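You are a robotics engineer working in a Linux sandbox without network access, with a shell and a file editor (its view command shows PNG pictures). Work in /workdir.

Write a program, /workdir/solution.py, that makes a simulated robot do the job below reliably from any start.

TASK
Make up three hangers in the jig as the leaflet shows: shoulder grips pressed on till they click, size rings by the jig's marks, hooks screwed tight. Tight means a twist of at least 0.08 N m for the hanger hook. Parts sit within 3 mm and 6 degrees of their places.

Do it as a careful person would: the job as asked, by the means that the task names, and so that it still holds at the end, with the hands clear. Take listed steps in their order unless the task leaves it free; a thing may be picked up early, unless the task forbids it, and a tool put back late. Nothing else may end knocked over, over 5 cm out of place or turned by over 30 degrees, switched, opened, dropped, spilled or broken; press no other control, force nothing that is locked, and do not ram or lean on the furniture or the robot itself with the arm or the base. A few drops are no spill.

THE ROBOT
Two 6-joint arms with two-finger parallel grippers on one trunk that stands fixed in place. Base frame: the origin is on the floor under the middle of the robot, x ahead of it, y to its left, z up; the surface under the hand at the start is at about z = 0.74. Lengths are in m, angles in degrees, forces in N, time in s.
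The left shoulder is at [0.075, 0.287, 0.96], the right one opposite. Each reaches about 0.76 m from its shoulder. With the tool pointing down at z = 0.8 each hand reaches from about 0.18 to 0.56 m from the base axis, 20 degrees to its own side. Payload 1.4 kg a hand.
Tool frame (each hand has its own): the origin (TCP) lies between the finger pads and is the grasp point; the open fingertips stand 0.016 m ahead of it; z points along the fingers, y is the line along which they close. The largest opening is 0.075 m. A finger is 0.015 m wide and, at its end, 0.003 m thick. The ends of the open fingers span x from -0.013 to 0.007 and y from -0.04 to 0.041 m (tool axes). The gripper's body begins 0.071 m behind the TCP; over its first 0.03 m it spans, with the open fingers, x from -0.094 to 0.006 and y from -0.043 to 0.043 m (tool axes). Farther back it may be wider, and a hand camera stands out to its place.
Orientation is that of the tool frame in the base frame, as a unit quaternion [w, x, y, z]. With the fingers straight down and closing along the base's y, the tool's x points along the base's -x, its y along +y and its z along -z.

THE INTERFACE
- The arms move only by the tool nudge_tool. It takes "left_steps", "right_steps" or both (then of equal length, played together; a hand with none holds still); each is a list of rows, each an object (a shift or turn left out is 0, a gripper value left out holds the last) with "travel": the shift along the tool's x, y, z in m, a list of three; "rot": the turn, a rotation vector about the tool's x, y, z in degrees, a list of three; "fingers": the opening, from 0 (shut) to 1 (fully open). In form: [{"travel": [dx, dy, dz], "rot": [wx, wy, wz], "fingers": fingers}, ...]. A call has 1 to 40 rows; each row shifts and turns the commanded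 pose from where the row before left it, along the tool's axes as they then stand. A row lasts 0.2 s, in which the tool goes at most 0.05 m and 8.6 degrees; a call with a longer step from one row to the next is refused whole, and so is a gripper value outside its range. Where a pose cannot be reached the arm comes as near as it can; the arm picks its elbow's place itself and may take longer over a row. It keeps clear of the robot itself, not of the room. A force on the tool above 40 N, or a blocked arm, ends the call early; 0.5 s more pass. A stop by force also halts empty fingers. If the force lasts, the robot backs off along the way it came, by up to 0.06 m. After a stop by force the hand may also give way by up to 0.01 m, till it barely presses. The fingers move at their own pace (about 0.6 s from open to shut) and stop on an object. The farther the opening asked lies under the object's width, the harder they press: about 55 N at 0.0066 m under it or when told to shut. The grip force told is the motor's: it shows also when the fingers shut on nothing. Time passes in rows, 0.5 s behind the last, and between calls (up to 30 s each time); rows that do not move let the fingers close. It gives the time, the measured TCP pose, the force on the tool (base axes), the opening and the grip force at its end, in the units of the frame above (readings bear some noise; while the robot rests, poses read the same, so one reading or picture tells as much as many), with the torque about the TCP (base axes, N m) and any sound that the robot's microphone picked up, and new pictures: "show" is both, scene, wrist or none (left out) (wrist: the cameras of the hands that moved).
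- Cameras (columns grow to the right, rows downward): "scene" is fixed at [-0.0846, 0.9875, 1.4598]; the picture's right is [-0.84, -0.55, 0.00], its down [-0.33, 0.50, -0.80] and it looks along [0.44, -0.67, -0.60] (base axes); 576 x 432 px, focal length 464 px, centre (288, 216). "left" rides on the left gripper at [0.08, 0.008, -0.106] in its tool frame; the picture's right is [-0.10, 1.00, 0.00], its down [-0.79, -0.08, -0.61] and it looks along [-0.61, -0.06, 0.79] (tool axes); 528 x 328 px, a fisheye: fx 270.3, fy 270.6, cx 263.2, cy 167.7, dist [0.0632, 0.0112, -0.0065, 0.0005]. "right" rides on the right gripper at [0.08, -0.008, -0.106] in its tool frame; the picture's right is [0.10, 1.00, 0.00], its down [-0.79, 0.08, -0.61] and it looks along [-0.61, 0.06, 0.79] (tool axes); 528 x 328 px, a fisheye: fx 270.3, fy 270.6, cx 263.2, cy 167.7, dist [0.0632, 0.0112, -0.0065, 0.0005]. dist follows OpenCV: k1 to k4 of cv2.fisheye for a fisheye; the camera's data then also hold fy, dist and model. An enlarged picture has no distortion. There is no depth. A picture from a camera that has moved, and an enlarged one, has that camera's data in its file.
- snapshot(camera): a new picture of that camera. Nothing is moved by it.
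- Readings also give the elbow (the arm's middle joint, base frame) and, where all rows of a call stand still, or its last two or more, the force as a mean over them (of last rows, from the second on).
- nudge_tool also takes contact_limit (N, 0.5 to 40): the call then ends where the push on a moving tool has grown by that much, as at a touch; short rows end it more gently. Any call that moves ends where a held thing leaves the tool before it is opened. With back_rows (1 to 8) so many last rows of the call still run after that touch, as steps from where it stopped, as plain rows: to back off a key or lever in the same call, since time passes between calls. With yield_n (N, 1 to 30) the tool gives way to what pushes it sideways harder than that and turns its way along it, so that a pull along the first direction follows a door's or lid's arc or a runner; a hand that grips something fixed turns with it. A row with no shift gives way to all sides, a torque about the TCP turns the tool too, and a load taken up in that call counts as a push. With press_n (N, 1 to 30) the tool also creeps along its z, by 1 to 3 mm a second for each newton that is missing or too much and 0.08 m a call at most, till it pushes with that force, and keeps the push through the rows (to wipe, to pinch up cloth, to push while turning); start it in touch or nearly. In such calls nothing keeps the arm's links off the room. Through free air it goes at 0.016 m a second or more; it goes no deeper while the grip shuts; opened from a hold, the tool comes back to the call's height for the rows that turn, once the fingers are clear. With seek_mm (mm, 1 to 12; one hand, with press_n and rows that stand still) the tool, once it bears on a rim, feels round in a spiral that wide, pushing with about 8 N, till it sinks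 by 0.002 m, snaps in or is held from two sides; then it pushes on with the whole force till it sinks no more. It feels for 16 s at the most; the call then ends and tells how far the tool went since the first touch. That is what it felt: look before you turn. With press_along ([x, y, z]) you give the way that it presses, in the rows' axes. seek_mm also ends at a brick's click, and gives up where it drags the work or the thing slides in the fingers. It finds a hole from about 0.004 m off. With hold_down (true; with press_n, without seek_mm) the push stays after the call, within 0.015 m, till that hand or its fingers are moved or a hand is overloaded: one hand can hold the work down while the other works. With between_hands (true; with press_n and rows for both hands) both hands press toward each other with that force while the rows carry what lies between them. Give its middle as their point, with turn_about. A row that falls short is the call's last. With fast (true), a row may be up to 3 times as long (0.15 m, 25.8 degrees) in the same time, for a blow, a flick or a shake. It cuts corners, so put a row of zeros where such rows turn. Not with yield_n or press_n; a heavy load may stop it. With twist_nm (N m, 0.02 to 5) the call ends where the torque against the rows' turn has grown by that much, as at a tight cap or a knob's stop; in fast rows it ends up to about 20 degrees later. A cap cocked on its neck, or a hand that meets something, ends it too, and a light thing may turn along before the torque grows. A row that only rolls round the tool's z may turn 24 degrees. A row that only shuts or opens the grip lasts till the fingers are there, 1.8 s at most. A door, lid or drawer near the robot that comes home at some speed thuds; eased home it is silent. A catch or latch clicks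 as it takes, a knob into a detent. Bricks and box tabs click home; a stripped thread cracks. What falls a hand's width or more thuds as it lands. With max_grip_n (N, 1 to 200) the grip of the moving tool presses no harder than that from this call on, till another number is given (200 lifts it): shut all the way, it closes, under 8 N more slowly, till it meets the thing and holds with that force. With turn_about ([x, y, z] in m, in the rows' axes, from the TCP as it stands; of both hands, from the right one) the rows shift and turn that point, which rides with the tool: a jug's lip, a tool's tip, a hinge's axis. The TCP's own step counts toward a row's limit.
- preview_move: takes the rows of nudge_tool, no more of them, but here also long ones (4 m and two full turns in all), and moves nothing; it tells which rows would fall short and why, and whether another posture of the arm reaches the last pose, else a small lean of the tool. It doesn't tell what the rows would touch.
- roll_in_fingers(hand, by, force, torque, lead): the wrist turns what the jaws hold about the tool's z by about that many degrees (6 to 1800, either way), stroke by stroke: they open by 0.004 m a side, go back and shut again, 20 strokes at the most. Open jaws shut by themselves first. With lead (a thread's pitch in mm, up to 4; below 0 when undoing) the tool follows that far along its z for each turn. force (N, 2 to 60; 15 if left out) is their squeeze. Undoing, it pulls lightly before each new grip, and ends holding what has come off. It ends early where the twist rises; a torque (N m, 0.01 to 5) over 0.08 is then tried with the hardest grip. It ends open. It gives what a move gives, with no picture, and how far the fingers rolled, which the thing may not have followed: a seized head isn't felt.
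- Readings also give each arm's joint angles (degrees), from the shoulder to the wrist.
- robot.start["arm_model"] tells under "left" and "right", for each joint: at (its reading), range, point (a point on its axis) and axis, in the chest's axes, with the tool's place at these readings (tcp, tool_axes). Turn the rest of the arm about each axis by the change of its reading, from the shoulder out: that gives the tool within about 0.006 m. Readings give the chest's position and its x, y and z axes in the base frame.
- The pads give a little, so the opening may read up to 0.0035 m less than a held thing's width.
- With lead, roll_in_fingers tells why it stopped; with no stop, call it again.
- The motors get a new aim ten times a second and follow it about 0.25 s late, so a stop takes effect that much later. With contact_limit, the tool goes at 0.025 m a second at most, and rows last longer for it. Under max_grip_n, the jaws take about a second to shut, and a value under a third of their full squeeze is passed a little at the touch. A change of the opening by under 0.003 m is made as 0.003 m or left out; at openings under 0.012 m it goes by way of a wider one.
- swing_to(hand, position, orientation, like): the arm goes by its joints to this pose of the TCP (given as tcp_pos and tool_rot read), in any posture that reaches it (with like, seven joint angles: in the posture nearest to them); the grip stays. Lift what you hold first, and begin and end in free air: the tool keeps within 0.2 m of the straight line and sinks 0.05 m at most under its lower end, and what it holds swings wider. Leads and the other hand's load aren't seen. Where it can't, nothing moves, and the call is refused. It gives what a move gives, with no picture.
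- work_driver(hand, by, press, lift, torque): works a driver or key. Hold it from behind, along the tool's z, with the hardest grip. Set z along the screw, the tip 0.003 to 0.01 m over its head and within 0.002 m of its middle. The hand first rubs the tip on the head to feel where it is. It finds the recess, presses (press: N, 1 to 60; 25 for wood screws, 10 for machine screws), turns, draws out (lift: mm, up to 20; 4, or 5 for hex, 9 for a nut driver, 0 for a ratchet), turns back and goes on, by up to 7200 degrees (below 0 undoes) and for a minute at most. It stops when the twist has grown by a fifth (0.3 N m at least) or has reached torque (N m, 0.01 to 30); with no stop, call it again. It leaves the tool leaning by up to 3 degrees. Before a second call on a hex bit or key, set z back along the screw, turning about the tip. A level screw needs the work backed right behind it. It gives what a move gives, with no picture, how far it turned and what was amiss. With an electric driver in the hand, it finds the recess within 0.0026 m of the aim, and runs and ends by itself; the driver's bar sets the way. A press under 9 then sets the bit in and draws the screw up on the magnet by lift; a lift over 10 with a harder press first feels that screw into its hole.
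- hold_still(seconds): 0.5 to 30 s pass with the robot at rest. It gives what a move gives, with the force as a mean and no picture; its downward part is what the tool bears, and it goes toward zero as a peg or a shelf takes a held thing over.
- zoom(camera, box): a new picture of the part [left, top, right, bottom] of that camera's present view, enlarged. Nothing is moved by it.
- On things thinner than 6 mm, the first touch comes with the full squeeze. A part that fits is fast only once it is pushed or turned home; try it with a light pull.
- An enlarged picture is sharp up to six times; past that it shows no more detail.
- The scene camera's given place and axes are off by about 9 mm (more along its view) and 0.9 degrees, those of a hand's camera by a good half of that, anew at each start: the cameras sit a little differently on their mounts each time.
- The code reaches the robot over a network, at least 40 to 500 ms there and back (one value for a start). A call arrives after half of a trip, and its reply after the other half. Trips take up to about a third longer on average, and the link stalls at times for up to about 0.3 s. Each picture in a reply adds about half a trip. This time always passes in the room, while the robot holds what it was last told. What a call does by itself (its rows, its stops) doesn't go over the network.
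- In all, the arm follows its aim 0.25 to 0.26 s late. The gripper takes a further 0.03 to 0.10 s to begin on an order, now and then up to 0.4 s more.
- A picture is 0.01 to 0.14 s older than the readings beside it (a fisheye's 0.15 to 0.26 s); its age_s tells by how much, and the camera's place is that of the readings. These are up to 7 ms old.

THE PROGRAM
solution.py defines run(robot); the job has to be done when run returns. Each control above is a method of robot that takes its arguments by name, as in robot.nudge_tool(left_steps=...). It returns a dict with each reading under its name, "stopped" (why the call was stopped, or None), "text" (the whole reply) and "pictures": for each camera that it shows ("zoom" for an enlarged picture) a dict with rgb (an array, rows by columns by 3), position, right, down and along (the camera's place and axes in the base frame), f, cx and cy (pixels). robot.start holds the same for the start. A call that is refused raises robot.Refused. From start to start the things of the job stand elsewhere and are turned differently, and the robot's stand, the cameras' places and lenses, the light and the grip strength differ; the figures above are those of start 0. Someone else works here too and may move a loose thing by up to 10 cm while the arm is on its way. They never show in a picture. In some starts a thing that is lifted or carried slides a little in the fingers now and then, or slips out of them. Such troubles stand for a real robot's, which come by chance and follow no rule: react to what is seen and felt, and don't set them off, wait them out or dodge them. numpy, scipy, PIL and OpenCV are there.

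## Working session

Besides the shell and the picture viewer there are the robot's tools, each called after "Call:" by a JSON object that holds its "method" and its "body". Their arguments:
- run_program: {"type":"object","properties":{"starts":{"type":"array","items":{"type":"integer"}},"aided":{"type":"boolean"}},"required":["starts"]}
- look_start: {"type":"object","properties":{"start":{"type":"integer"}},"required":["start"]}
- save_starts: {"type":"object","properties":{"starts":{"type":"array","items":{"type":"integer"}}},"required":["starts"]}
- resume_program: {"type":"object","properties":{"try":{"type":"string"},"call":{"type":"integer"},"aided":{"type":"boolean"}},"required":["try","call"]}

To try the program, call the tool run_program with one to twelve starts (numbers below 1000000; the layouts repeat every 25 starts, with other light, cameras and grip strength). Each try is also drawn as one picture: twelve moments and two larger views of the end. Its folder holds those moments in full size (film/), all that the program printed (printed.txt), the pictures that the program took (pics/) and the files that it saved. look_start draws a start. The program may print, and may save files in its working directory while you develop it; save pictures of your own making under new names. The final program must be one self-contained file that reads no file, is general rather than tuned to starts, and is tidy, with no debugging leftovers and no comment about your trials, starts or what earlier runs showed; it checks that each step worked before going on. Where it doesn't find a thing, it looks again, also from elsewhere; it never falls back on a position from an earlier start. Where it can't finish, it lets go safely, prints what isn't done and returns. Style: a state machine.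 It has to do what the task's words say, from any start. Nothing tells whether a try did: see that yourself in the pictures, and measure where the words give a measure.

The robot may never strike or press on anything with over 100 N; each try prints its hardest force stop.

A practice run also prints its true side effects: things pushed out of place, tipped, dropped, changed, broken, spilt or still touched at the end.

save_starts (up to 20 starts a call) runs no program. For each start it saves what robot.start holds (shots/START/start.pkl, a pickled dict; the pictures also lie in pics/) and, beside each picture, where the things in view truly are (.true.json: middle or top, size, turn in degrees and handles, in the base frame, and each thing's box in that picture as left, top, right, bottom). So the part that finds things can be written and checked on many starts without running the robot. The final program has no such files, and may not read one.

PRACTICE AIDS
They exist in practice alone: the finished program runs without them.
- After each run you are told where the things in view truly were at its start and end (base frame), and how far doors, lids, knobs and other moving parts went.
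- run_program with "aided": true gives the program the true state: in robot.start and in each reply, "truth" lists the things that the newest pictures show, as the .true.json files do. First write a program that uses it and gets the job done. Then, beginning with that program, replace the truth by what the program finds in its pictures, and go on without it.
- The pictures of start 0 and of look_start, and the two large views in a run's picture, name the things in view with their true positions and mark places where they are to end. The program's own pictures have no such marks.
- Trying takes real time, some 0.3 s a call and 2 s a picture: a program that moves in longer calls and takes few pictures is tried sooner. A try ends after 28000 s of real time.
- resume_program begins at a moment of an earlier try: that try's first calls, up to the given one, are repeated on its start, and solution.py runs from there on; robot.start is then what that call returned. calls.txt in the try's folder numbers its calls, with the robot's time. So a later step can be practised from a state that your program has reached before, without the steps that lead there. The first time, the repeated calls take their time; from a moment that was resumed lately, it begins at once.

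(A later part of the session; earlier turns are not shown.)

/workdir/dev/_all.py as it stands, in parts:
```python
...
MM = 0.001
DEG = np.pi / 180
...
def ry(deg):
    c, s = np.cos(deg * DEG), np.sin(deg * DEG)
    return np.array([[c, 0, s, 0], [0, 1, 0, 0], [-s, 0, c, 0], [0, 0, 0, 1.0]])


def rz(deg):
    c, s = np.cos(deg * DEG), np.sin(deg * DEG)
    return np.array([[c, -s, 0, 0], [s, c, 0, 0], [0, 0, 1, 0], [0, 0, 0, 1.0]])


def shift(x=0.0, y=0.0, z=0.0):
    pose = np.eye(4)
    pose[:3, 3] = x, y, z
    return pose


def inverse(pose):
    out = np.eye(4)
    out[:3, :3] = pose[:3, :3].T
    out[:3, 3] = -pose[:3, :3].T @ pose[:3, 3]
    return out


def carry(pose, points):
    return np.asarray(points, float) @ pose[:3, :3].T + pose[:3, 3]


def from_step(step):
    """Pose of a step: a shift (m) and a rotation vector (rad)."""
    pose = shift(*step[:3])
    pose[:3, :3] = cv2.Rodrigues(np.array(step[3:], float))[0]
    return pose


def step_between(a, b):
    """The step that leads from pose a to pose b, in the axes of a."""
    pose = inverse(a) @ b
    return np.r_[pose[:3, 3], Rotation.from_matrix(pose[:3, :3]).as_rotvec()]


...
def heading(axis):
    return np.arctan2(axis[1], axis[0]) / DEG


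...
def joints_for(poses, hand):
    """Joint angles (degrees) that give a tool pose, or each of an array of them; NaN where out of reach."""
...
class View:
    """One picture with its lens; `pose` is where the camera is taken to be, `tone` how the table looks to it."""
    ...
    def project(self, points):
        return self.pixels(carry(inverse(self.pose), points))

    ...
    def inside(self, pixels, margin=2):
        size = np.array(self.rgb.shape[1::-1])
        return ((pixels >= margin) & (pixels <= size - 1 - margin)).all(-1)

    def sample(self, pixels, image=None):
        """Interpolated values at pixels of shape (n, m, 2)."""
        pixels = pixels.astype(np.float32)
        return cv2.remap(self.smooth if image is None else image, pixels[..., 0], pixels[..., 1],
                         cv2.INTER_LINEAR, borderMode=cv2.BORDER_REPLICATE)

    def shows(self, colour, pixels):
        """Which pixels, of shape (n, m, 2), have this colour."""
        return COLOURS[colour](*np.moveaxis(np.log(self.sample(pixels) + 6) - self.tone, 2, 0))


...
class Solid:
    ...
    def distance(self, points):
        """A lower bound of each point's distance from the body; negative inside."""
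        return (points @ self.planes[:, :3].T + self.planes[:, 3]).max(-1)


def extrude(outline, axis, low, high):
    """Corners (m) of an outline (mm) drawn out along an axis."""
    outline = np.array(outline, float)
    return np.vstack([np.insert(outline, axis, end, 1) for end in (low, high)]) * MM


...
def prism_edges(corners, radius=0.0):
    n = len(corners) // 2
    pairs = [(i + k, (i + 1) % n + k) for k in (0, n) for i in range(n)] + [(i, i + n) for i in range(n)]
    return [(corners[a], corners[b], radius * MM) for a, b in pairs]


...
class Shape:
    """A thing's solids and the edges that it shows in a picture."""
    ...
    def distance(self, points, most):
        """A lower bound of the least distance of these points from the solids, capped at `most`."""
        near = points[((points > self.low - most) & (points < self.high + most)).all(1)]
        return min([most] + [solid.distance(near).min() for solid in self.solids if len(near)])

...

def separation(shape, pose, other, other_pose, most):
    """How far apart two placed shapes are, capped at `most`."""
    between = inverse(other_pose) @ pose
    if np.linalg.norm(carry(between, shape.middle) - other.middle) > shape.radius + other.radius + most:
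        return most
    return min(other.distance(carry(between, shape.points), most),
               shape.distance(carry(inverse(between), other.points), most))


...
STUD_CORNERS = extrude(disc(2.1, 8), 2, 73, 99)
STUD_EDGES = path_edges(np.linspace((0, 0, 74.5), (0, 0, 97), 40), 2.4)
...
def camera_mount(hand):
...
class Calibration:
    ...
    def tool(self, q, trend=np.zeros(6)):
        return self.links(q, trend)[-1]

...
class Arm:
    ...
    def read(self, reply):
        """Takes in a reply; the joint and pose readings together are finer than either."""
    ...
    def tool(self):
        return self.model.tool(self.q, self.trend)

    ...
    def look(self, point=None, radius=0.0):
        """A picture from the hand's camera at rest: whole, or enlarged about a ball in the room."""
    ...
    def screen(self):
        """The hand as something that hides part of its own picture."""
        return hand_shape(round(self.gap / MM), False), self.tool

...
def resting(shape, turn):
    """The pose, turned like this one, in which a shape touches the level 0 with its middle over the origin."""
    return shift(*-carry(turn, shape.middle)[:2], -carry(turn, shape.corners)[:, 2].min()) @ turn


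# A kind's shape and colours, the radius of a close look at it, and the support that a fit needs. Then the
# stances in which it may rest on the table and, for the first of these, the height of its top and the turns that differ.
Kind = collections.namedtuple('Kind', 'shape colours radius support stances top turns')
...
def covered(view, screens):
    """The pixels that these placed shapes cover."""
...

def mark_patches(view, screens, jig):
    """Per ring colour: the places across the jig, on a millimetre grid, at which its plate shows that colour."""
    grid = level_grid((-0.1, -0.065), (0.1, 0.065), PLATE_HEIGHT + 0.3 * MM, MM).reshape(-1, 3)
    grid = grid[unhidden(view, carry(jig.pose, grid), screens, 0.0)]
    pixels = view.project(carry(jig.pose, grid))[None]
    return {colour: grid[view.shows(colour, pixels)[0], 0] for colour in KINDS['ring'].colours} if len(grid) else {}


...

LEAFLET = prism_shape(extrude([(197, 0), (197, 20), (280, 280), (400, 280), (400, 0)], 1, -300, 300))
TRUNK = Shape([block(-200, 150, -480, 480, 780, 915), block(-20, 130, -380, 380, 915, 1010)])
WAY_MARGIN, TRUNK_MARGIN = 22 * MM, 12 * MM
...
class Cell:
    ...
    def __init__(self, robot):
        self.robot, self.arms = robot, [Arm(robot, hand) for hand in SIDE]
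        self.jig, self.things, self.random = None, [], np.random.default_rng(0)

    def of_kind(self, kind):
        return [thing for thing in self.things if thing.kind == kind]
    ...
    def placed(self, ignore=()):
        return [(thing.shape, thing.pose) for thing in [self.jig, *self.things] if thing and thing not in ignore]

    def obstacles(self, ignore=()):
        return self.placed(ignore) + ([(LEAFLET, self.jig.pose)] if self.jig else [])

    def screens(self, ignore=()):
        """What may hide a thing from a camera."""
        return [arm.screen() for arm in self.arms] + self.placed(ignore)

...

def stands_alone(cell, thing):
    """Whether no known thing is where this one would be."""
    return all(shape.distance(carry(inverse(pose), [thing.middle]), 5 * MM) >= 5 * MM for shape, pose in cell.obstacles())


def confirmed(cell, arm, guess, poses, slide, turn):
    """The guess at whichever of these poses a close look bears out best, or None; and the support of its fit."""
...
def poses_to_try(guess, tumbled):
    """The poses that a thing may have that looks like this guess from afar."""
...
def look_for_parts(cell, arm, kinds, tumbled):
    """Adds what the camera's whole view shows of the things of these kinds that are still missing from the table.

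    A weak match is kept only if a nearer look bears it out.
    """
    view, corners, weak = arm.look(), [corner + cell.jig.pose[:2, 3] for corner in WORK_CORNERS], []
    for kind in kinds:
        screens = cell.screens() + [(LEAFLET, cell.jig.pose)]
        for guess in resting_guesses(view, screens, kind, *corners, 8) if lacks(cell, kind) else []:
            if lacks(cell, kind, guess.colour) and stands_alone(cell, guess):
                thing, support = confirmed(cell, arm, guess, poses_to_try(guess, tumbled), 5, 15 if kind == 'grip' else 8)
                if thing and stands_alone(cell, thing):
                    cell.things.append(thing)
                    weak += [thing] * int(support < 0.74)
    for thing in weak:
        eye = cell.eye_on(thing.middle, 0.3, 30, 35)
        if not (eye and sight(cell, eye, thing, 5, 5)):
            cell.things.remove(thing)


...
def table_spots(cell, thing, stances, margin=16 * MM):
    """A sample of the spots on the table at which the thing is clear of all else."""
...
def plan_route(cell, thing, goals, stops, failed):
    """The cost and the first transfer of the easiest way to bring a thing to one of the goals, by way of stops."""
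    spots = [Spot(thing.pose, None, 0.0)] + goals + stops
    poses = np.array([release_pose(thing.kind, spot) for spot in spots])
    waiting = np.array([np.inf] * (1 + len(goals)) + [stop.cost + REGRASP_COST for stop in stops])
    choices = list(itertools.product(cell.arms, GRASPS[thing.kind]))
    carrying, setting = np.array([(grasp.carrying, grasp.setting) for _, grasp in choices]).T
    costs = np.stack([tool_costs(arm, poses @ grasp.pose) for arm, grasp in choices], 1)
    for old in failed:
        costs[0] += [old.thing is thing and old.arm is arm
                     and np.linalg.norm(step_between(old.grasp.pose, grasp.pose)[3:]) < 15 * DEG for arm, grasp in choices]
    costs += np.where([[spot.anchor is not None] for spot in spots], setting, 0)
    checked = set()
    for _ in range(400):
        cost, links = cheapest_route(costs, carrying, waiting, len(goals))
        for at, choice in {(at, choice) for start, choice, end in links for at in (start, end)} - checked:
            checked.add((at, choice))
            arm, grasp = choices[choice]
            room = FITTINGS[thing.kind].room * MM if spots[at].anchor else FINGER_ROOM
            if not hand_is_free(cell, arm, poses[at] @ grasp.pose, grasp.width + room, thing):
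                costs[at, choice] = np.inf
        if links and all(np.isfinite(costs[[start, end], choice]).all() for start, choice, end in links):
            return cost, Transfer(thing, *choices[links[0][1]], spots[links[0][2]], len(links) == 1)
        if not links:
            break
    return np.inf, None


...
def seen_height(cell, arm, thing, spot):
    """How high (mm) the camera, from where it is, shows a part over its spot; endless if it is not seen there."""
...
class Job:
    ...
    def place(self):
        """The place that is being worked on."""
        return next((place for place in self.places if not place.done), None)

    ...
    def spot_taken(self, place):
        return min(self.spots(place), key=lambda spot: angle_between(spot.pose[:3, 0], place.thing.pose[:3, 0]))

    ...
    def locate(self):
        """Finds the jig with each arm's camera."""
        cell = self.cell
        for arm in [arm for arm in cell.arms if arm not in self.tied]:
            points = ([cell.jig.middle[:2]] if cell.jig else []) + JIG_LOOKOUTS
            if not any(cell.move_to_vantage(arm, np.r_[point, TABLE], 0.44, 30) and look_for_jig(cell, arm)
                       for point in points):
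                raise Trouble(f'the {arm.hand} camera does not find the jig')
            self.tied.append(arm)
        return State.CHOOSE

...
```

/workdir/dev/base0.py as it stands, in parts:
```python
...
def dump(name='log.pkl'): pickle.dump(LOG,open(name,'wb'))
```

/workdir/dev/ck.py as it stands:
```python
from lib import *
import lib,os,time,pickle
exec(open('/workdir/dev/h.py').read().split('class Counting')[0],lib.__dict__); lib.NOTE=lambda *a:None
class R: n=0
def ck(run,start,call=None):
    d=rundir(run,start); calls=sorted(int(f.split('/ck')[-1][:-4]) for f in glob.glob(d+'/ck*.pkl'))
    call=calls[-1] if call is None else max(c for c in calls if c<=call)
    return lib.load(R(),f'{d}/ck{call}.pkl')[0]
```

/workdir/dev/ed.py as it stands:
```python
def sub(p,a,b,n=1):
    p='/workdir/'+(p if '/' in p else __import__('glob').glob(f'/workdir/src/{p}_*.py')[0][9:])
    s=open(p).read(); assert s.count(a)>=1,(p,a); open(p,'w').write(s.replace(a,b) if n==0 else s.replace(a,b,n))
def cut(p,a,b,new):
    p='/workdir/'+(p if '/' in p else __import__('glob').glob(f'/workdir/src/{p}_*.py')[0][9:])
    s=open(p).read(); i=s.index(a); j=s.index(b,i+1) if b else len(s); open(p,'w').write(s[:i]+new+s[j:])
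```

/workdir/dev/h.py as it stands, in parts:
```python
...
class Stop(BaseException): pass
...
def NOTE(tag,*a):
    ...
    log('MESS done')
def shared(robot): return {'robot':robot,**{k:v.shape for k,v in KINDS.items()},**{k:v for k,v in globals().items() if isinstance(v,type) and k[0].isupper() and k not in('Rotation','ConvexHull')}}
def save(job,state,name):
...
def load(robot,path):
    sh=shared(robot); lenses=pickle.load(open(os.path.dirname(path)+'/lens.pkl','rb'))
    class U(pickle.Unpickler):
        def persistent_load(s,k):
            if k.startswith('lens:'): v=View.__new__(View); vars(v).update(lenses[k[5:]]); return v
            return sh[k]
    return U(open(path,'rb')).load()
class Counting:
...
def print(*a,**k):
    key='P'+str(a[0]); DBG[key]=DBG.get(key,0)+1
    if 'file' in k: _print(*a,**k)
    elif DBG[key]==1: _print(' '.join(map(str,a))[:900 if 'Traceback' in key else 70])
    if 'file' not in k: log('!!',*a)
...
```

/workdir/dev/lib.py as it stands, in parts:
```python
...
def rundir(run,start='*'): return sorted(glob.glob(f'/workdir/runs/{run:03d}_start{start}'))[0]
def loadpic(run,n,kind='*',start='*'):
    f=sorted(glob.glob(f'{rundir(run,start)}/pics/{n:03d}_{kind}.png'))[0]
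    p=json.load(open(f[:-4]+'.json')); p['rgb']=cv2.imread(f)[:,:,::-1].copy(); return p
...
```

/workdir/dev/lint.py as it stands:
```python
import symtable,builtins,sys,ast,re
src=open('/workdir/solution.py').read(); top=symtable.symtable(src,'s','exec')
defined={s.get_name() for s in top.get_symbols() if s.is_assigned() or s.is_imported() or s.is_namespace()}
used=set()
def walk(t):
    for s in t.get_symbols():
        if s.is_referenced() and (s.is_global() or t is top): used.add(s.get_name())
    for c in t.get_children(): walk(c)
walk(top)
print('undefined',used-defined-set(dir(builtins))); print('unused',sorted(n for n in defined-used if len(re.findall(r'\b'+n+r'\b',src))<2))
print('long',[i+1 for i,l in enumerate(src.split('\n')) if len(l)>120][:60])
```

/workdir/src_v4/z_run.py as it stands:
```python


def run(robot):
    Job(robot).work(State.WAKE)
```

```bash
cd /workdir/dev && sed -n 1,60p ../src/c_parts.py && sed -n 78,92p ../src/c_parts.py && cat ../src/i_handling.py
```

```text
# ---------------------------------------------------------------- the things of the job (outlines in mm)

TABLE = 0.74
SLOTS = (-70 * MM, 0.0, 70 * MM)
PLATE_HEIGHT, REST_HEIGHT, COMB_HEIGHT = 12.1 * MM, 30.1 * MM, 32 * MM
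BAR_HEIGHT, STUD_HEIGHT, NOTCH_MIDDLE = 74 * MM, 99 * MM, 156.2 * MM
GRIP_HEIGHT, GRIP_SEAT = 15.7 * MM, 11 * MM
LOOP_RADIUS, LOOP_HEIGHT, THREAD_DEPTH = 22 * MM, 59.8 * MM, 11 * MM
HOLDER_HEIGHT, PEG_HEIGHT = 12.2 * MM, 22 * MM
PEGS = (-70 * MM, 0.0, 70 * MM)
STUD_CORNERS = extrude(disc(2.1, 8), 2, 73, 99)
STUD_EDGES = path_edges(np.linspace((0, 0, 74.5), (0, 0, 97), 40), 2.4)


def make_jig():
    """Origin: middle of the plate's underside; x runs across the slots, y along them."""
    prisms = []
    for s in (-1, 1):
        prisms.append(block(-95, 95, s * 142.2, s * 194.7, 12.1, 29.8))
        stop = [(180.7, 29.8), (195, 29.8), (195, 39.05), (185, 39.05), (180.7, 34)]
        prisms.append(extrude([(s * y, z) for y, z in stop], 0, -95, 95))
        for a, b in ((-99.85, -76.55), (-63.45, -6.55), (6.55, 63.45), (76.55, 99.85)):
            post = [(a, 12.1), (b, 12.1), (b, 68), (b - 3.8, 76), (a + 3.8, 76), (a, 68)]
            prisms.append(extrude(post, 1, s * 75 - 6.95, s * 75 + 6.95))
    plate = block(-104, 104, -198.2, 198.2, 0.2, 12.1)
    edges = [edge for corners in prisms for edge in prism_edges(corners)] + prism_edges(plate)[4:8]
    return Shape(prisms + [plate], edges)


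def make_bar():
    """Origin: on the stud's axis, level with the feet; y runs along the bar, z along the stud."""
    half = [(0, 45.4), (22.45, 45.4), (132.6, 1.3), (178.5, 1.3), (178.5, 22.2), (174.8, 22.2), (173.5, 18.2),
            (138.8, 18.2), (136.8, 22.6), (132.2, 22.9), (21.9, 72.3), (0, 72.3)]
    wood = [block(-4.55, 4.55, -21.9, 21.9, 45.4, 72.3)]
    edges = list(STUD_EDGES)
    for s in (-1, 1):
        for corners in ((1, 2, 9, 10), (2, 7, 8, 9), (2, 3, 6, 7), (3, 4, 5, 6)):
            wood.append(extrude([(s * half[k][0], half[k][1]) for k in corners], 0, -4.55, 4.55))
        for x in (-4.55, 4.55):
            edges += path_edges([(x, s * y, z) for y, z in half], 1.3)
        edges += path_edges([(-4.55, s * 178.5, 22.2), (4.55, s * 178.5, 22.2)], 1.3)
    return Shape([rounded(corners, 1.3) for corners in wood] + [STUD_CORNERS], edges)


def make_grip():
    """Origin: between the feet; y runs along the channel."""
    legs = [extrude([(s * 10.25, 0), (s * 10.25, 9.5), (s * 6.3, 9.5), (s * 6.3, 2), (s * 8, 0)], 1, -16, 16)
            for s in (-1, 1)]
    back = block(-9.35, 9.35, -15.1, 15.1, 10.3, 14.9)
    return Shape(legs + [rounded(back, 0.8)],
                 prism_edges(legs[0]) + prism_edges(legs[1]) + prism_edges(back, 0.8)[4:], MM)


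def make_ring():
    edges = rim(10.03, 0.7) + rim(10.03, 13.15) + rim(9.3, 14) + rim(2.9, 13.9)
    return Shape([np.vstack([extrude(disc(10.03), 2, 0.7, 13.15), extrude(disc(9.3), 2, 0, 13.9)])],
                 edges + path_edges(np.linspace((0, 0, 0.7), (0, 0, 13.15), 20), 10.03), MM)

JIG, BAR, GRIP, RING, HOOK, HOLDER = make_jig(), make_bar(), make_grip(), make_ring(), make_hook(), make_holder()
STUD = Shape([STUD_CORNERS], STUD_EDGES)


# ---------------------------------------------------------------- the robot (link and tool frames)

def prism_shape(corners):
    return Shape([corners], prism_edges(corners), 10 * MM)


LIMBS = {1: prism_shape(block(-38, 38, -45, 45, 40, 290)), 2: prism_shape(block(-92, 25, -42, 42, -20, 250)),
         3: prism_shape(block(-40, 40, -42, 42, -20, 105))}


def camera_mount(hand):


# ---------------------------------------------------------------- taking and putting

def take(cell, arm, thing, grasp):
    """Comes down on a thing by sight, grips it and lifts it."""
    cell.park(cell.other(arm))
    arm.fingers(grasp.width + FINGER_ROOM)
    cell.travel(arm, arm.joints(backed(thing.pose @ grasp.pose, HOVER + 0.02 * (thing.kind == 'hook'))))
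    for doubt, height in ((6, 14 * MM), (2, 5 * MM), (1, 0.0)):
        if not sight(cell, arm, thing, doubt, doubt, focus(thing, thing.pose @ grasp.pose)):
            raise Trouble(f'the {thing.kind} is not where it was', thing)
        arm.glide(backed(thing.pose @ grasp.pose, height))
        arm.relax()
    arm.settle(thing.pose @ grasp.pose, np.ones(6))
    off_centre = step_between(thing.pose @ grasp.pose, arm.tool)
    arm.fingers(0)
    arm.rest()
    NOTE('gripped', arm, thing, off_centre)
    if abs(arm.gap - grasp.width + 1.3 * MM) > min(2.4 * MM, grasp.width / 3):
        raise Trouble(f'the fingers did not get the {thing.kind}', thing)
    arm.load, arm.held_gap, thing.askew = thing, arm.gap, False
    arm.hold = inverse(grasp.pose @ from_step(off_centre * [1, 0, 1, 0, 1, 0]))
    arm.glide(raised(arm.tool, HOVER))
    arm.relax()
    sight_load(cell, arm)


def let_go(arm, room=FINGER_ROOM):
    """Opens the fingers and draws them clear."""
    arm.load = None
    arm.fingers(arm.gap + room)
    arm.glide(backed(arm.tool, HOVER), 0.25)
    arm.relax()


def hover_at(cell, arm, pose):
    """Brings the load down to a pose in the air, with looks at jig and load; tells whether the load was seen."""
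    cell.park(cell.other(arm))
    for height in (17.5 * MM, 0.5 * MM):
        cell.travel(arm, arm.joints(raised(pose @ inverse(arm.hold), height)))
        register(cell, arm)
        seen = sight_load(cell, arm)
    return seen


def put_down(cell, arm, spot):
    """Sets the load on the table."""
    thing = arm.load
    hover_at(cell, arm, raised(spot.pose, 10.5 * MM))
    tool, point = spot.pose @ inverse(arm.hold), carry(arm.hold, thing.shape.middle)
    arm.line_up(tool, np.array([2, 2, 1, 0.7, 0.7, 2]), point)
    arm.lower(point, carry(tool, point)[2] - 3 * MM)
    landed, thing.pose = thing.pose, shift(z=TABLE) @ thing.stance
    thing.slide_to(landed)
    let_go(arm)
    if not sight(cell, arm, thing, 3, 3, focus(thing, tool)):
        raise Trouble(f'the {thing.kind} did not stay where it was put', thing)


def eyes_on(cell, arm, point):
    """This arm, and the other one too if it can bring its camera to see a point from the side."""
    helper, own_ray = cell.other(arm), point - (arm.tool @ arm.camera)[:3, 3]
    if not cell.move_to_side_view(helper, point + np.array([[0, 0, 2], [0, 0, 8]]) * MM, own_ray):
        return [arm]
    register(cell, helper)
    return [arm, helper]


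def height_over(thing, pose):
    """How high (mm) a thing stands over a pose; endless if it is beside it."""
    guided = np.array([0, 0, COMB_HEIGHT * (thing.kind == 'bar')])
    offset = carry(inverse(pose) @ thing.pose, guided) - guided
    return offset[2] / MM if np.linalg.norm(offset[:2]) < 3.5 * MM else np.inf


def seen_height(cell, arm, thing, spot):
    """How high (mm) the camera, from where it is, shows a part over its spot; endless if it is not seen there."""
    pose = thing.pose
    try:
        turn = rz(heading(spot.pose[:3, :3].T @ pose[:3, 0]))
        home = sight_at_spot(cell, [arm], thing, spot, turn, (0.7, 0.7, 2, 1, 1, 5))
        NOTE('depth', thing, home)
        return height_over(thing, home)
    except Unseen:
        return np.inf
    finally:
        thing.pose = pose


def check_seat(thing, spot, home):
    """Marks a part that stands too high in its spot, as that was seen, or a grip that stands askew."""
    tilt = angle_between(thing.pose[:3, 2], home[:3, 2]) * (thing.kind == 'grip')
    if height_over(thing, home) > FITTINGS[thing.kind].rest + 3.5 or tilt > 4:
        thing.pose, thing.askew = spot.pose @ inverse(home) @ thing.pose, True
        raise Trouble(f'the {thing.kind} does not sit right in its spot')


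def aim_load(cell, eyes, spot):
    """Lines the load up by sight, so that lowering brings it to the entry of its spot. Gives the spot as seen."""
    arm, fitting = eyes[0], FITTINGS[eyes[0].load.kind]
    for attempt in range(4):
        home = sight_at_spot(cell, eyes, arm.load, spot)
        goal, point = raised(home, fitting.entry * MM) @ inverse(arm.hold), arm.hold[:3, 3]
        NOTE('miss', arm, goal, point)
        if attempt and (abs(arm.landing_miss(goal, point) / fitting.tolerance) < 1.5).all():
            break
        arm.line_up(goal, np.array(fitting.tolerance), point, (fitting.hover - fitting.entry) * MM)
    return home


def lower_in(cell, eyes, spot):
    """Lowers the load into its spot and tells whether it went in; if not, it is lifted out again."""
    arm, thing, fitting = eyes[0], eyes[0].load, FITTINGS[eyes[0].load.kind]
    home = aim_load(cell, eyes, spot)
    for depth in (fitting.depth, fitting.depth - 2):
        if thing.kind == 'bar':
            arm.lower(arm.hold[:3, 3], min(thing.pose[2, 3], home[2, 3] + (fitting.entry - 4) * MM))
            arm.glide(raised(home, depth * MM) @ inverse(arm.hold), 0.2)
            arm.relax()
        else:
            arm.lower(arm.hold[:3, 3], home[2, 3] + depth * MM)
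        home = sight_at_spot(cell, eyes, thing, spot)
        NOTE('depth', thing, home)
        if height_over(thing, home) < fitting.limit:
            return True
        if height_over(thing, home) > fitting.entry + 4:
            break
    arm.glide(raised(arm.tool, home[2, 3] + (fitting.hover + 1.5) * MM - thing.pose[2, 3]), 0.25)
    arm.relax()
    return False


def set_on(cell, arm, spot):
    """Sets the load on the thing that takes it, watched from two sides, and lets go."""
    thing, fitting = arm.load, FITTINGS[arm.load.kind]
    entry = raised(spot.pose, fitting.entry * MM)
    if not hover_at(cell, arm, raised(spot.pose, fitting.hover * MM)):
        raise Trouble(f'the {thing.kind} does not sit well in the fingers')
    eyes = eyes_on(cell, arm, entry[:3, 3] + [0, 0, COMB_HEIGHT * (thing.kind == 'bar')])
    if not any(lower_in(cell, eyes, spot) for _ in range(3)):
        raise Trouble(f'the {thing.kind} does not go on')
    offset = rz(heading(spot.pose[:3, :3].T @ thing.pose[:3, 0])) @ shift(z=fitting.rest * MM)
    let_go(arm, fitting.room * MM)
    home = sight_at_spot(cell, eyes, thing, spot, offset, (1, 1, 3, 2, 2, 2))
    NOTE('depth', thing, home)
    check_seat(thing, spot, home)


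# ---------------------------------------------------------------- pressing a grip on

PRESS_FORCES, LASTING_DEFLECTION = (4, 8, 17, 21), 5.0
DOWNWARD = np.array([0, 0, -1.0])


def pressing_pose(top, azimuth, tilt):
    """The tool pose that touches a grip's top, and the fingertip point that does so."""
    tool = aimed(azimuth, tilt)
    tip = FINGER_TIP[carry(tool, FINGER_TIP)[:, 2].argmin()]
    return shift(*(top - carry(tool, tip))) @ tool, tip


def plan_pressing(cell, grip, top):
    """The arm, azimuth and tilt with which the soft joints give least, and the hand is free even if it tilts on."""
    choices, costs = [], []
    for arm, turn, tilt in itertools.product(cell.arms, range(-60, 61, 20), range(-10, 61, 4)):
        azimuth = heading(top - arm_base(arm.hand)) + turn
        tool, tip = pressing_pose(top, azimuth, tilt)
        cost = tool_costs(arm, tool) + (tilt / 60) ** 2 + 0.3 * arm.parked
        if np.isfinite(cost):
            give = abs(arm.deflection(arm.joints(tool), DOWNWARD * PRESS_FORCES[-1], tip)).max()
            choices.append((arm, azimuth, tilt))
            costs.append((cost + (give / 12) ** 2) * cell.random.uniform(1, 1.1))
    for more, k in itertools.product((8, 0), cheapest(np.array(costs), 150)):
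        arm, azimuth, tilt = choices[k]
        if all(hand_is_free(cell, arm, pressing_pose(top, azimuth, t)[0], 0.0, grip) for t in (tilt, tilt + more)):
            return arm, (azimuth, tilt)
    raise Trouble('no arm can press on the grip')


def push_till_click(arm, tip):
    """Pushes down harder and harder by aiming beyond the posture, easing off after each push."""
    for newtons in PRESS_FORCES:
        push = arm.deflection(arm.q, DOWNWARD * newtons, tip)
        eased = push * min(1, LASTING_DEFLECTION / abs(push).max())
        arm.drive([arm.q + push] * 4 + [arm.q + eased] * 2)
        NOTE('press', arm, newtons, push, tip)
        if arm.heard:
            break


def press(cell, grip, spot):
    """Presses on a grip that stands in its notch with the shut fingertips. Gives the arm used."""
    top, standing = np.array([0, 0, GRIP_HEIGHT]), shift(z=FITTINGS['grip'].rest * MM)
    arm, way = plan_pressing(cell, grip, carry(spot.pose @ standing, top))
    cell.park(cell.other(arm))
    arm.fingers(0)
    cell.travel(arm, arm.joints(raised(pressing_pose(carry(spot.pose @ standing, top), *way)[0], 25 * MM)))
    register(cell, arm)
    home = sight_at_spot(cell, [arm], grip, spot, standing, (1, 1, 2, 2, 2, 2))
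    NOTE('home', grip, home)
    check_seat(grip, spot, home)
    tool, tip = pressing_pose(carry(grip.pose, top), *way)
    arm.glide(raised(tool, 11 * MM))
    arm.line_up(tool, np.array([0.7, 1, 1, 3, 3, 3]), tip)
    arm.heard = ''
    arm.lower(tip, carry(tool, tip)[2] - 4 * MM)
    with contextlib.suppress(Trouble):
        push_till_click(arm, tip)
    if arm.synced:
        arm.relax()
    else:
        arm.sync(1.5)
    arm.glide(raised(arm.tool, HOVER))
    arm.relax()
    return arm


def press_home(cell, grip, spot):
    """Presses a grip till it clicks; one that stays silent through three presses must be seen to be home already."""
    for _ in range(3):
        arm = press(cell, grip, spot)
        if arm.heard:
            return
    if seen_height(cell, arm, grip, spot) > 0.7:
        raise Trouble('the grip did not click home')


# ---------------------------------------------------------------- screwing a hook on

STROKE, SHORTEST_STROKE, MOST_STROKES, PINCH_FORCE = 180, 35, 20, 15


def screwing_pose(apex, ahead, turn):
    """The tool pose with this way of the fingers that pinches the top of a loop which has this heading."""
    closing, pose = unit(np.cross(ahead, rz(turn)[:3, 0])), shift(*apex)
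    pose[:3, :3] = np.c_[np.cross(closing, ahead), closing, ahead]
    return pose @ shift(*-PAD)


def plan_screwing(cell, hook, apex):
    """The arm, the most upright way of its fingers, and the heading at which its strokes end."""
    choices, costs = [], []
    for arm, turn, tilt, end in itertools.product(cell.arms, range(-40, 41, 20), range(0, 66, 5), (62, 72, 82)):
        azimuth = heading(apex - arm_base(arm.hand)) + turn
        ahead, turns = aimed(azimuth, tilt)[:3, 2], azimuth + end + np.linspace(0, STROKE + SHORTEST_STROKE, 9)
        tools = np.array([screwing_pose(apex, ahead, turn) for turn in turns])
        choices.append((arm, ahead, turns[0], tools))
        costs.append(strain(arm.model.rough_joints(tools)).max() + (tilt / 35) ** 2)
    for arm, ahead, end, tools in [choices[k] for k in cheapest(np.array(costs), 60)]:
        if all(hand_is_free(cell, arm, tool, 24 * MM, hook) for tool in tools):
            return arm, ahead, end
    raise Trouble('no arm can turn the hook')


def arc(arm, apex, ahead, first, last):
    """The postures in which the fingers go round from one heading of the loop to another."""
    turns = np.linspace(first, last, 2 + int(abs(last - first) / 10))
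    return [arm.joints(screwing_pose(apex, ahead, turn)) for turn in turns]


def stroke(arm, apex, ahead, start, end):
    """Pinches the loop and turns it, the harder the more the pads slant, till it pries them apart or they slide off.

    Gives the angle through which they held it, and whether they were pried apart.
    """
    swept, force = 0.0, 0.0
    with contextlib.suppress(SlidOff):
        for first, last in itertools.pairwise(np.linspace(start, end, 2 + int((start - end) / 24))):
            wanted = PINCH_FORCE / (1 - screwing_pose(apex, ahead, (first + last) / 2)[2, 1] ** 2)
            if abs(wanted - force) > 0.2 * wanted:
                arm.fingers(0, wanted)
                arm.rest()
                force = wanted
            arm.move(arc(arm, apex, ahead, first, last)[1:], 0.8, slack=9)
            NOTE('turned', arm, last - end, force)
            if arm.gap < 1.5 * MM:
                break
            swept = start - last
            if arm.gap > 8 * MM:
                return swept, True
    return swept, False


def screw_tight(cell, hook, spot):
    """Turns a hook that stands on its stud by half turns, till it is down and no longer follows the fingers."""
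    axis = shift(*spot.pose[:3, 3])
    spot, top = spot._replace(pose=axis), np.array([0, 0, LOOP_HEIGHT + LOOP_RADIUS])
    offset = shift(z=np.clip(hook.pose[2, 3] - axis[2, 3], 0, 4 * MM)) @ rz(heading(hook.pose[:3, 0]))
    arm, ahead, end = plan_screwing(cell, hook, carry(axis @ offset, top))
    back, middle = ahead * (0.025 + LOOP_RADIUS * (1 + ahead[2])), end + STROKE / 2
    cell.park(cell.other(arm))
    arm.fingers(24 * MM)
    cell.travel(arm, arm.joints(screwing_pose(carry(axis @ offset, top) - back, ahead, middle)))
    swept, pried = 0.0, False
    for _ in range(MOST_STROKES):
        register(cell, arm)
        home = sight_at_spot(cell, [arm], hook, spot, offset @ rz(-swept), (0.7, 0.7, 1.5, 1, 1, 20),
                             np.arange(20, min(swept + 10, 90), 20))
        NOTE('depth', hook, home)
        height, turn = height_over(hook, home), heading(hook.pose[:3, 0])
        followed = wrap(heading(offset[:3, 0]) - turn - swept / 2) + swept / 2
        if height > 8:
            raise Trouble('the hook is off its stud')
        if height < 2.2 and swept and (pried or followed < min(12, swept - 25)):
            return
        offset = shift(z=np.clip(height, 0, 4) * MM) @ rz(turn)
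        apex = carry(axis @ offset, top) - [0, 0, MM]
        start = end + SHORTEST_STROKE + (turn - end - SHORTEST_STROKE) % STROKE
        arm.move(arc(arm, apex - back, ahead, middle, start))
        arm.glide(screwing_pose(apex, ahead, start))
        arm.settle(screwing_pose(apex, ahead, start), np.array([1, 1, 1.5, 2, 2, 2]), PAD, 5)
        swept, pried = stroke(arm, apex, ahead, start, end)
        arm.relax()
        arm.fingers(24 * MM)
        arm.glide(screwing_pose(apex - back, ahead, start - swept))
        arm.move(arc(arm, apex - back, ahead, start - swept, middle))
        arm.relax()
    raise Trouble('the hook does not get tight')
```

```bash
cd /workdir/dev && cp -r ../src ../src_v5 && cat > e1.py <<'E'
from ed import *
sub('g',"LEAFLET = prism_shape(extrude([(197, 0), (197, 20), (280, 280), (400, 280), (400, 0)], 1, -300, 300))\n","")
sub('c','''STUD = Shape([STUD_CORNERS], STUD_EDGES)


# ---------------------------------------------------------------- the robot (link and tool frames)

def prism_shape(corners):
    return Shape([corners], prism_edges(corners), 10 * MM)


''','''STUD = Shape([STUD_CORNERS], STUD_EDGES)
# The leaflet on its stand, with some room to spare. Origin: middle of its lower edge, from which it leans back.
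LEAFLET = prism_shape(extrude([(-8, 0), (118, 275), (145, 275), (200, 0)], 1, -218, 218))
LEAFLET_WIDTH, LEAFLET_LEAN = 420 * MM, 26


# ---------------------------------------------------------------- the robot (link and tool frames)

''')
sub('b','''def separation(''','''def prism_shape(corners):
    return Shape([corners], prism_edges(corners), 10 * MM)


def separation(''')
sub('f','''def mark_patches(''','''def leaflet_scores(view, screens, poses):
    """For each of these poses of the leaflet: how much of its rim is pale, less how much just outside it is."""
    hidden, scores = covered(view, screens).astype(np.float32), 0
    for inset in (7 * MM, -7 * MM):
        half = LEAFLET_WIDTH / 2 - inset
        corners = [(0, -half, 0.25), (0, -half, inset), (0, half, inset), (0, half, 0.25)]
        points = carry(ry(LEAFLET_LEAN), np.vstack([np.linspace(a, b, 20) for a, b in itertools.pairwise(corners)]))
        pixels = view.project(points @ poses[:, :3, :3].transpose(0, 2, 1) + poses[:, None, :3, 3])
        seen = view.inside(pixels) & (view.sample(pixels, hidden) < 0.5)
        scores = scores + np.sign(inset) * (seen * (view.shows('pale', pixels) - 0.5)).sum(1)
    return scores


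def mark_patches(''')
sub('g',"        self.jig, self.things, self.random = None, [], np.random.default_rng(0)\n",
"        self.jig, self.things, self.random = None, [], np.random.default_rng(0)\n        self.furniture, self.leaflet_scores = [], 0\n")
sub('g',"return self.placed(ignore) + ([(LEAFLET, self.jig.pose)] if self.jig else [])","return self.placed(ignore) + self.furniture")
sub('g',"return [arm.screen() for arm in self.arms] + self.placed(ignore)","return [arm.screen() for arm in self.arms] + self.obstacles(ignore)")
sub('g',"screens = cell.screens() + [(LEAFLET, cell.jig.pose)]","screens = cell.screens()")
sub('g','''def stands_alone(''','''def look_for_leaflet(cell, arm):
    """Places the leaflet, which the arms have to keep clear of, by all whole views of it so far."""
    grid = itertools.product(range(110, 350, 10), range(-120, 121, 10), range(-12, 13, 3))
    poses = cell.jig.pose @ np.array([shift(x * MM, y * MM) @ rz(turn) for x, y, turn in grid])
    cell.leaflet_scores += leaflet_scores(arm.look(), [arm.screen(), *cell.placed()], poses)
    cell.furniture = [(LEAFLET, poses[cell.leaflet_scores.argmax()])]
    NOTE('leaflet', (inverse(cell.jig.pose) @ cell.furniture[0][1])[:2, 3].round(2), cell.leaflet_scores.max())


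def stands_alone(''')
sub('j','''            self.tied.append(arm)
''','''            look_for_leaflet(cell, arm)
            self.tied.append(arm)
''')
sub('j','"""Finds the jig with each arm\'s camera."""','"""Finds the jig, and the leaflet behind it, with each arm\'s camera."""')
E
python3 e1.py && cat t133.py
```

```text
from ck import *
import lib,sys
from multiprocessing import Pool
def one(f):
    job,name,n=lib.load(R(),f); cell=job.cell; out=[]
    for arm in cell.arms:
        goal=None
        if arm.load and name=='DELIVER':
            tr=job.transfer; spot=spot_for_load(cell,arm,job.spots(job.place) if tr.final else [tr.spot])
            if spot: goal=arm.joints(raised(spot.pose@inverse(arm.hold),((FITTINGS[arm.load.kind].hover if spot.anchor else 10.5)+17.5)*MM))
            cell.other(arm).q=PARKED
        elif not arm.parked and not arm.load: goal=PARKED
        if goal is None or not np.isfinite(goal).all(): continue
        t=time.process_time()
        for samples in (0,60,250,600):
            p=cell._way(arm,goal,samples)
            if p: break
        t=time.process_time()-t
        r0=cell.rooms(arm,arm.q,arm.gap).min(); worst=9
        if p:
            last=arm.q
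            for q in p:
                for s in np.linspace(0,1,int(abs(q-last).max()/0.8)+2): worst=min(worst,cell.rooms(arm,last+(q-last)*s,arm.gap).min())
                last=q
        out.append((f[14:],name,job.place and job.place.kind,arm.hand,samples if p else -1,len(p or []),round(t,1),round(r0/MM,1),round(worst/MM,1)))
    return out
fs=sorted(glob.glob('/workdir/runs/042_start*/ck*.pkl')); fs=fs[int(sys.argv[1])::int(sys.argv[2])]
print(len(fs))
with Pool(os.cpu_count()) as P: res=sum(P.map(one,fs,1),[])
import collections
print(collections.Counter(r[4] for r in res),collections.Counter(r[5] for r in res),'cpu',np.mean([r[6] for r in res]),max(r[6] for r in res))
for r in res:
    if r[4] in(-1,600) or r[8]<min(r[7],8)-1.5 or r[7]<3: print(r)
```

```bash
cd /workdir/dev && cat > t143.py <<'E'
from ck import *
out={}
for run,s in [(44,s) for s in range(60,72)]+[(42,s) for s in (38,39,40,41,42,43,44,51,52,54,56,59)]:
    d=rundir(run,s); calls=sorted(int(f.split('/ck')[-1][:-4]) for f in glob.glob(d+'/ck*.pkl'))
    last=[c for c in calls if c>=15][0]; cell=ck(run,s,last).cell; cell.leaflet_scores=0; cell.furniture=[]; r=[]
    for arm in cell.arms:
        fs=[f for f in sorted(glob.glob(f'{d}/pics/*_{arm.hand}.png')) if 0<int(os.path.basename(f)[:3])<=last+3]
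        v=View(loadpic(run,int(os.path.basename(fs[-1])[:3]),arm.hand,s),arm.tone)
        arm.q=joints_for(v.pose@inverse(camera_mount(arm.hand)),arm.hand); v.pose=arm.tool@arm.camera
        arm.look=lambda v=v:v; t=time.process_time(); look_for_leaflet(cell,arm); p=inverse(cell.jig.pose)@cell.furniture[0][1]; r.append(f'({p[0,3]:.2f} {p[1,3]:.2f} {heading(p[:3,0]):.0f}) {cell.leaflet_scores.max()}')
    out[s]=p; print(s,s%25,*r,round(time.process_time()-t,1))
pickle.dump(out,open('leaflets.pkl','wb'))
E
python3 t143.py && python3 - <<'E'
s=open('/workdir/dev/h.py').read()
s=s.replace("    return U(open(path,'rb')).load()","""    out=U(open(path,'rb')).load(); cell=out[0].cell
    if not hasattr(cell,'furniture'):
        known=pickle.load(open('/workdir/dev/leaflets.pkl','rb')); s=int(path.split('_start')[1].split('/')[0])
        cell.furniture=[(LEAFLET,cell.jig.pose@known.get(s,shift(0.2)))] if cell.jig else []; cell.leaflet_scores=0
    return out""").replace("return {'robot':robot,","return {'robot':robot,'leaflet':LEAFLET,")
open('/workdir/dev/h.py','w').write(s)
E
nproc; time python3 t133.py 0 3
```

```text
60 10 (0.14 0.00 0) 33.0 (0.14 -0.01 3) 53.5 0.2
61 11 (0.20 -0.03 6) 22.0 (0.20 -0.06 6) 49.0 0.2
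62 12 (0.20 0.07 6) 30.0 (0.20 0.07 6) 63.0 0.2
63 13 (0.20 0.00 3) 32.5 (0.20 0.00 3) 69.5 0.2
64 14 (0.22 -0.05 3) 30.5 (0.22 -0.05 -0) 48.5 0.2
65 15 (0.24 0.01 -0) 52.0 (0.24 0.01 -0) 76.5 0.2
66 16 (0.22 -0.02 0) 58.5 (0.22 -0.02 0) 82.0 0.2
67 17 (0.21 0.01 -6) 50.5 (0.20 0.01 -6) 69.0 0.2
68 18 (0.19 0.07 0) 49.5 (0.19 0.07 0) 78.0 0.2
69 19 (0.19 -0.06 -0) 41.5 (0.19 -0.06 -0) 65.5 0.2
70 20 (0.20 0.01 3) 47.0 (0.20 0.01 3) 73.5 0.2
71 21 (0.20 -0.07 -0) 50.0 (0.20 -0.07 -0) 77.0 0.2
38 13 (0.21 0.00 6) 36.5 (0.21 0.00 3) 75.5 0.2
39 14 (0.22 -0.05 -0) 33.0 (0.22 -0.05 -0) 50.5 0.2
40 15 (0.24 0.01 0) 51.5 (0.24 0.01 0) 75.5 0.2
41 16 (0.22 -0.02 0) 53.0 (0.22 -0.02 0) 74.0 0.2
42 17 (0.20 0.01 -6) 52.0 (0.21 0.01 -6) 72.0 0.2
43 18 (0.19 0.07 -0) 53.0 (0.19 0.07 -0) 81.0 0.2
44 19 (0.19 -0.06 3) 40.0 (0.19 -0.06 3) 73.5 0.1
51 1 (0.21 -0.03 3) 22.5 (0.21 -0.03 3) 72.0 0.1
52 2 (0.22 0.04 3) 58.5 (0.21 0.04 3) 81.5 0.1
54 4 (0.23 -0.03 -6) 44.5 (0.23 -0.03 -6) 66.0 0.1
56 6 (0.20 0.03 -3) 45.5 (0.20 0.03 -3) 69.0 0.1
59 9 (0.21 0.01 -9) 28.0 (0.21 0.01 -6) 68.5 0.1
2
205
Counter({0: 261, 250: 1}) Counter({1: 154, 2: 68, 3: 36, 4: 3, 5: 1}) cpu 0.18282442748091604 10.0
real	1m2.457s
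user	2m2.031s
sys	0m0.976s
```

```bash
cd /workdir && python3 build.py && python3 dev/lint.py; awk 'length>120{print FILENAME": "FNR": "$0}' src/*.py; cat build.py; head -30 src/a_geometry.py
```

```text
undefined set()
unused ['run']
long [1005, 1427, 1471, 1649, 1704, 2059, 2279]
src/f_finding.py: 11: # stances in which it may rest on the table and, for the first of these, the height of its top and the turns that differ.
src/g_cell.py: 300:     return all(shape.distance(carry(inverse(pose), [thing.middle]), 5 * MM) >= 5 * MM for shape, pose in cell.obstacles())
src/g_cell.py: 344:                 thing, support = confirmed(cell, arm, guess, poses_to_try(guess, tumbled), 5, 15 if kind == 'grip' else 8)
src/h_planning.py: 154:     return table_spots(cell, thing, [(resting(thing.shape, from_step(np.r_[0, 0, 0, axis * 73 * DEG]) @ thing.pose), 0.0)])
src/h_planning.py: 209:                      and np.linalg.norm(step_between(old.grasp.pose, grasp.pose)[3:]) < 15 * DEG for arm, grasp in choices]
src/j_job.py: 5: State = enum.Enum('State', 'WAKE LOCATE SURVEY READ_MARKS CHOOSE PICK DELIVER FASTEN INSPECT RECOVER GIVE_UP FINISH DONE')
src/j_job.py: 227:                 unseen = [place for place in unseen if seen_height(cell, arm, place.thing, self.spot_taken(place)) > 2.5]
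import glob,sys,re
src=''.join(open(f).read() for f in sorted(glob.glob('/workdir/src/[a-y]_*.py')))
if len(sys.argv)>1:
    opts=[a for a in sys.argv[1:] if '=' in a]
    src+='\n\nimport pickle,time\nnp.set_printoptions(precision=2,suppress=True,linewidth=200)\n'+''.join(open(a).read() for a in sys.argv[1:] if '=' not in a)+'\n'+'\n'.join(opts)+'\n'
else:
    src=re.sub(r'^ *NOTE\(.*\n','',src,flags=re.M)+open('/workdir/src/z_run.py').read()
compile(src,'solution.py','exec'); open('/workdir/solution.py','w').write(src)
import collections
import contextlib
import enum
import functools
import itertools

import cv2
import numpy as np
from scipy.sparse.csgraph import dijkstra
from scipy.spatial import ConvexHull
from scipy.spatial.transform import Rotation

MM = 0.001
DEG = np.pi / 180
MM_DEG = np.array([MM, MM, MM, DEG, DEG, DEG])


# ---------------------------------------------------------------- poses

def unit(v):
    v = np.asarray(v, float)
    return v / (np.linalg.norm(v, axis=-1, keepdims=True) + 1e-12)


def rx(deg):
    c, s = np.cos(deg * DEG), np.sin(deg * DEG)
    return np.array([[1, 0, 0, 0], [0, c, -s, 0], [0, s, c, 0], [0, 0, 0, 1.0]])


def ry(deg):
```

```bash
cd /workdir/dev && cat > e2.py <<'E'
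from ed import *
sub('f',"""# A kind's shape and colours, the radius of a close look at it, and the support that a fit needs. Then the
# stances in which it may rest on the table and, for the first of these, the height of its top and the turns that differ.""",
"""# A kind's shape and colours, the radius of a close look at it, and the support that a fit needs. Then the stances
# in which it may rest on the table and, for the first of these, the height of its top and the turns that differ.""")
sub('g',"""    return all(shape.distance(carry(inverse(pose), [thing.middle]), 5 * MM) >= 5 * MM for shape, pose in cell.obstacles())""",
"""    return all(shape.distance(carry(inverse(pose), [thing.middle]), 5 * MM) >= 5 * MM
               for shape, pose in cell.obstacles())""")
sub('g',"""                thing, support = confirmed(cell, arm, guess, poses_to_try(guess, tumbled), 5, 15 if kind == 'grip' else 8)
""","""                turn = 15 if kind == 'grip' else 8
                thing, support = confirmed(cell, arm, guess, poses_to_try(guess, tumbled), 5, turn)
""")
sub('h',"""    return table_spots(cell, thing, [(resting(thing.shape, from_step(np.r_[0, 0, 0, axis * 73 * DEG]) @ thing.pose), 0.0)])""",
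"""    tipped = from_step(np.r_[0, 0, 0, axis * 73 * DEG]) @ thing.pose
    return table_spots(cell, thing, [(resting(thing.shape, tipped), 0.0)])""")
sub('h',"""    for old in failed:
        costs[0] += [old.thing is thing and old.arm is arm
                     and np.linalg.norm(step_between(old.grasp.pose, grasp.pose)[3:]) < 15 * DEG for arm, grasp in choices]
""","""    for old in [old for old in failed if old.thing is thing]:
        costs[0] += [old.arm is arm and np.linalg.norm(step_between(old.grasp.pose, grasp.pose)[3:]) < 15 * DEG
                     for arm, grasp in choices]
""")
sub('j',"""State = enum.Enum('State', 'WAKE LOCATE SURVEY READ_MARKS CHOOSE PICK DELIVER FASTEN INSPECT RECOVER GIVE_UP FINISH DONE')""",
"""State = enum.Enum('State', 'WAKE LOCATE SURVEY READ_MARKS CHOOSE PICK DELIVER FASTEN INSPECT '
                           'RECOVER GIVE_UP FINISH DONE')""")
sub('j',"""                unseen = [place for place in unseen if seen_height(cell, arm, place.thing, self.spot_taken(place)) > 2.5]""",
"""                unseen = [place for place in unseen
                          if seen_height(cell, arm, place.thing, self.spot_taken(place)) > 2.5]""")
E
python3 e2.py; cd ..; python3 build.py && python3 dev/lint.py; python3 build.py dev/h.py
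```

```text
undefined set()
unused ['run']
long []
```

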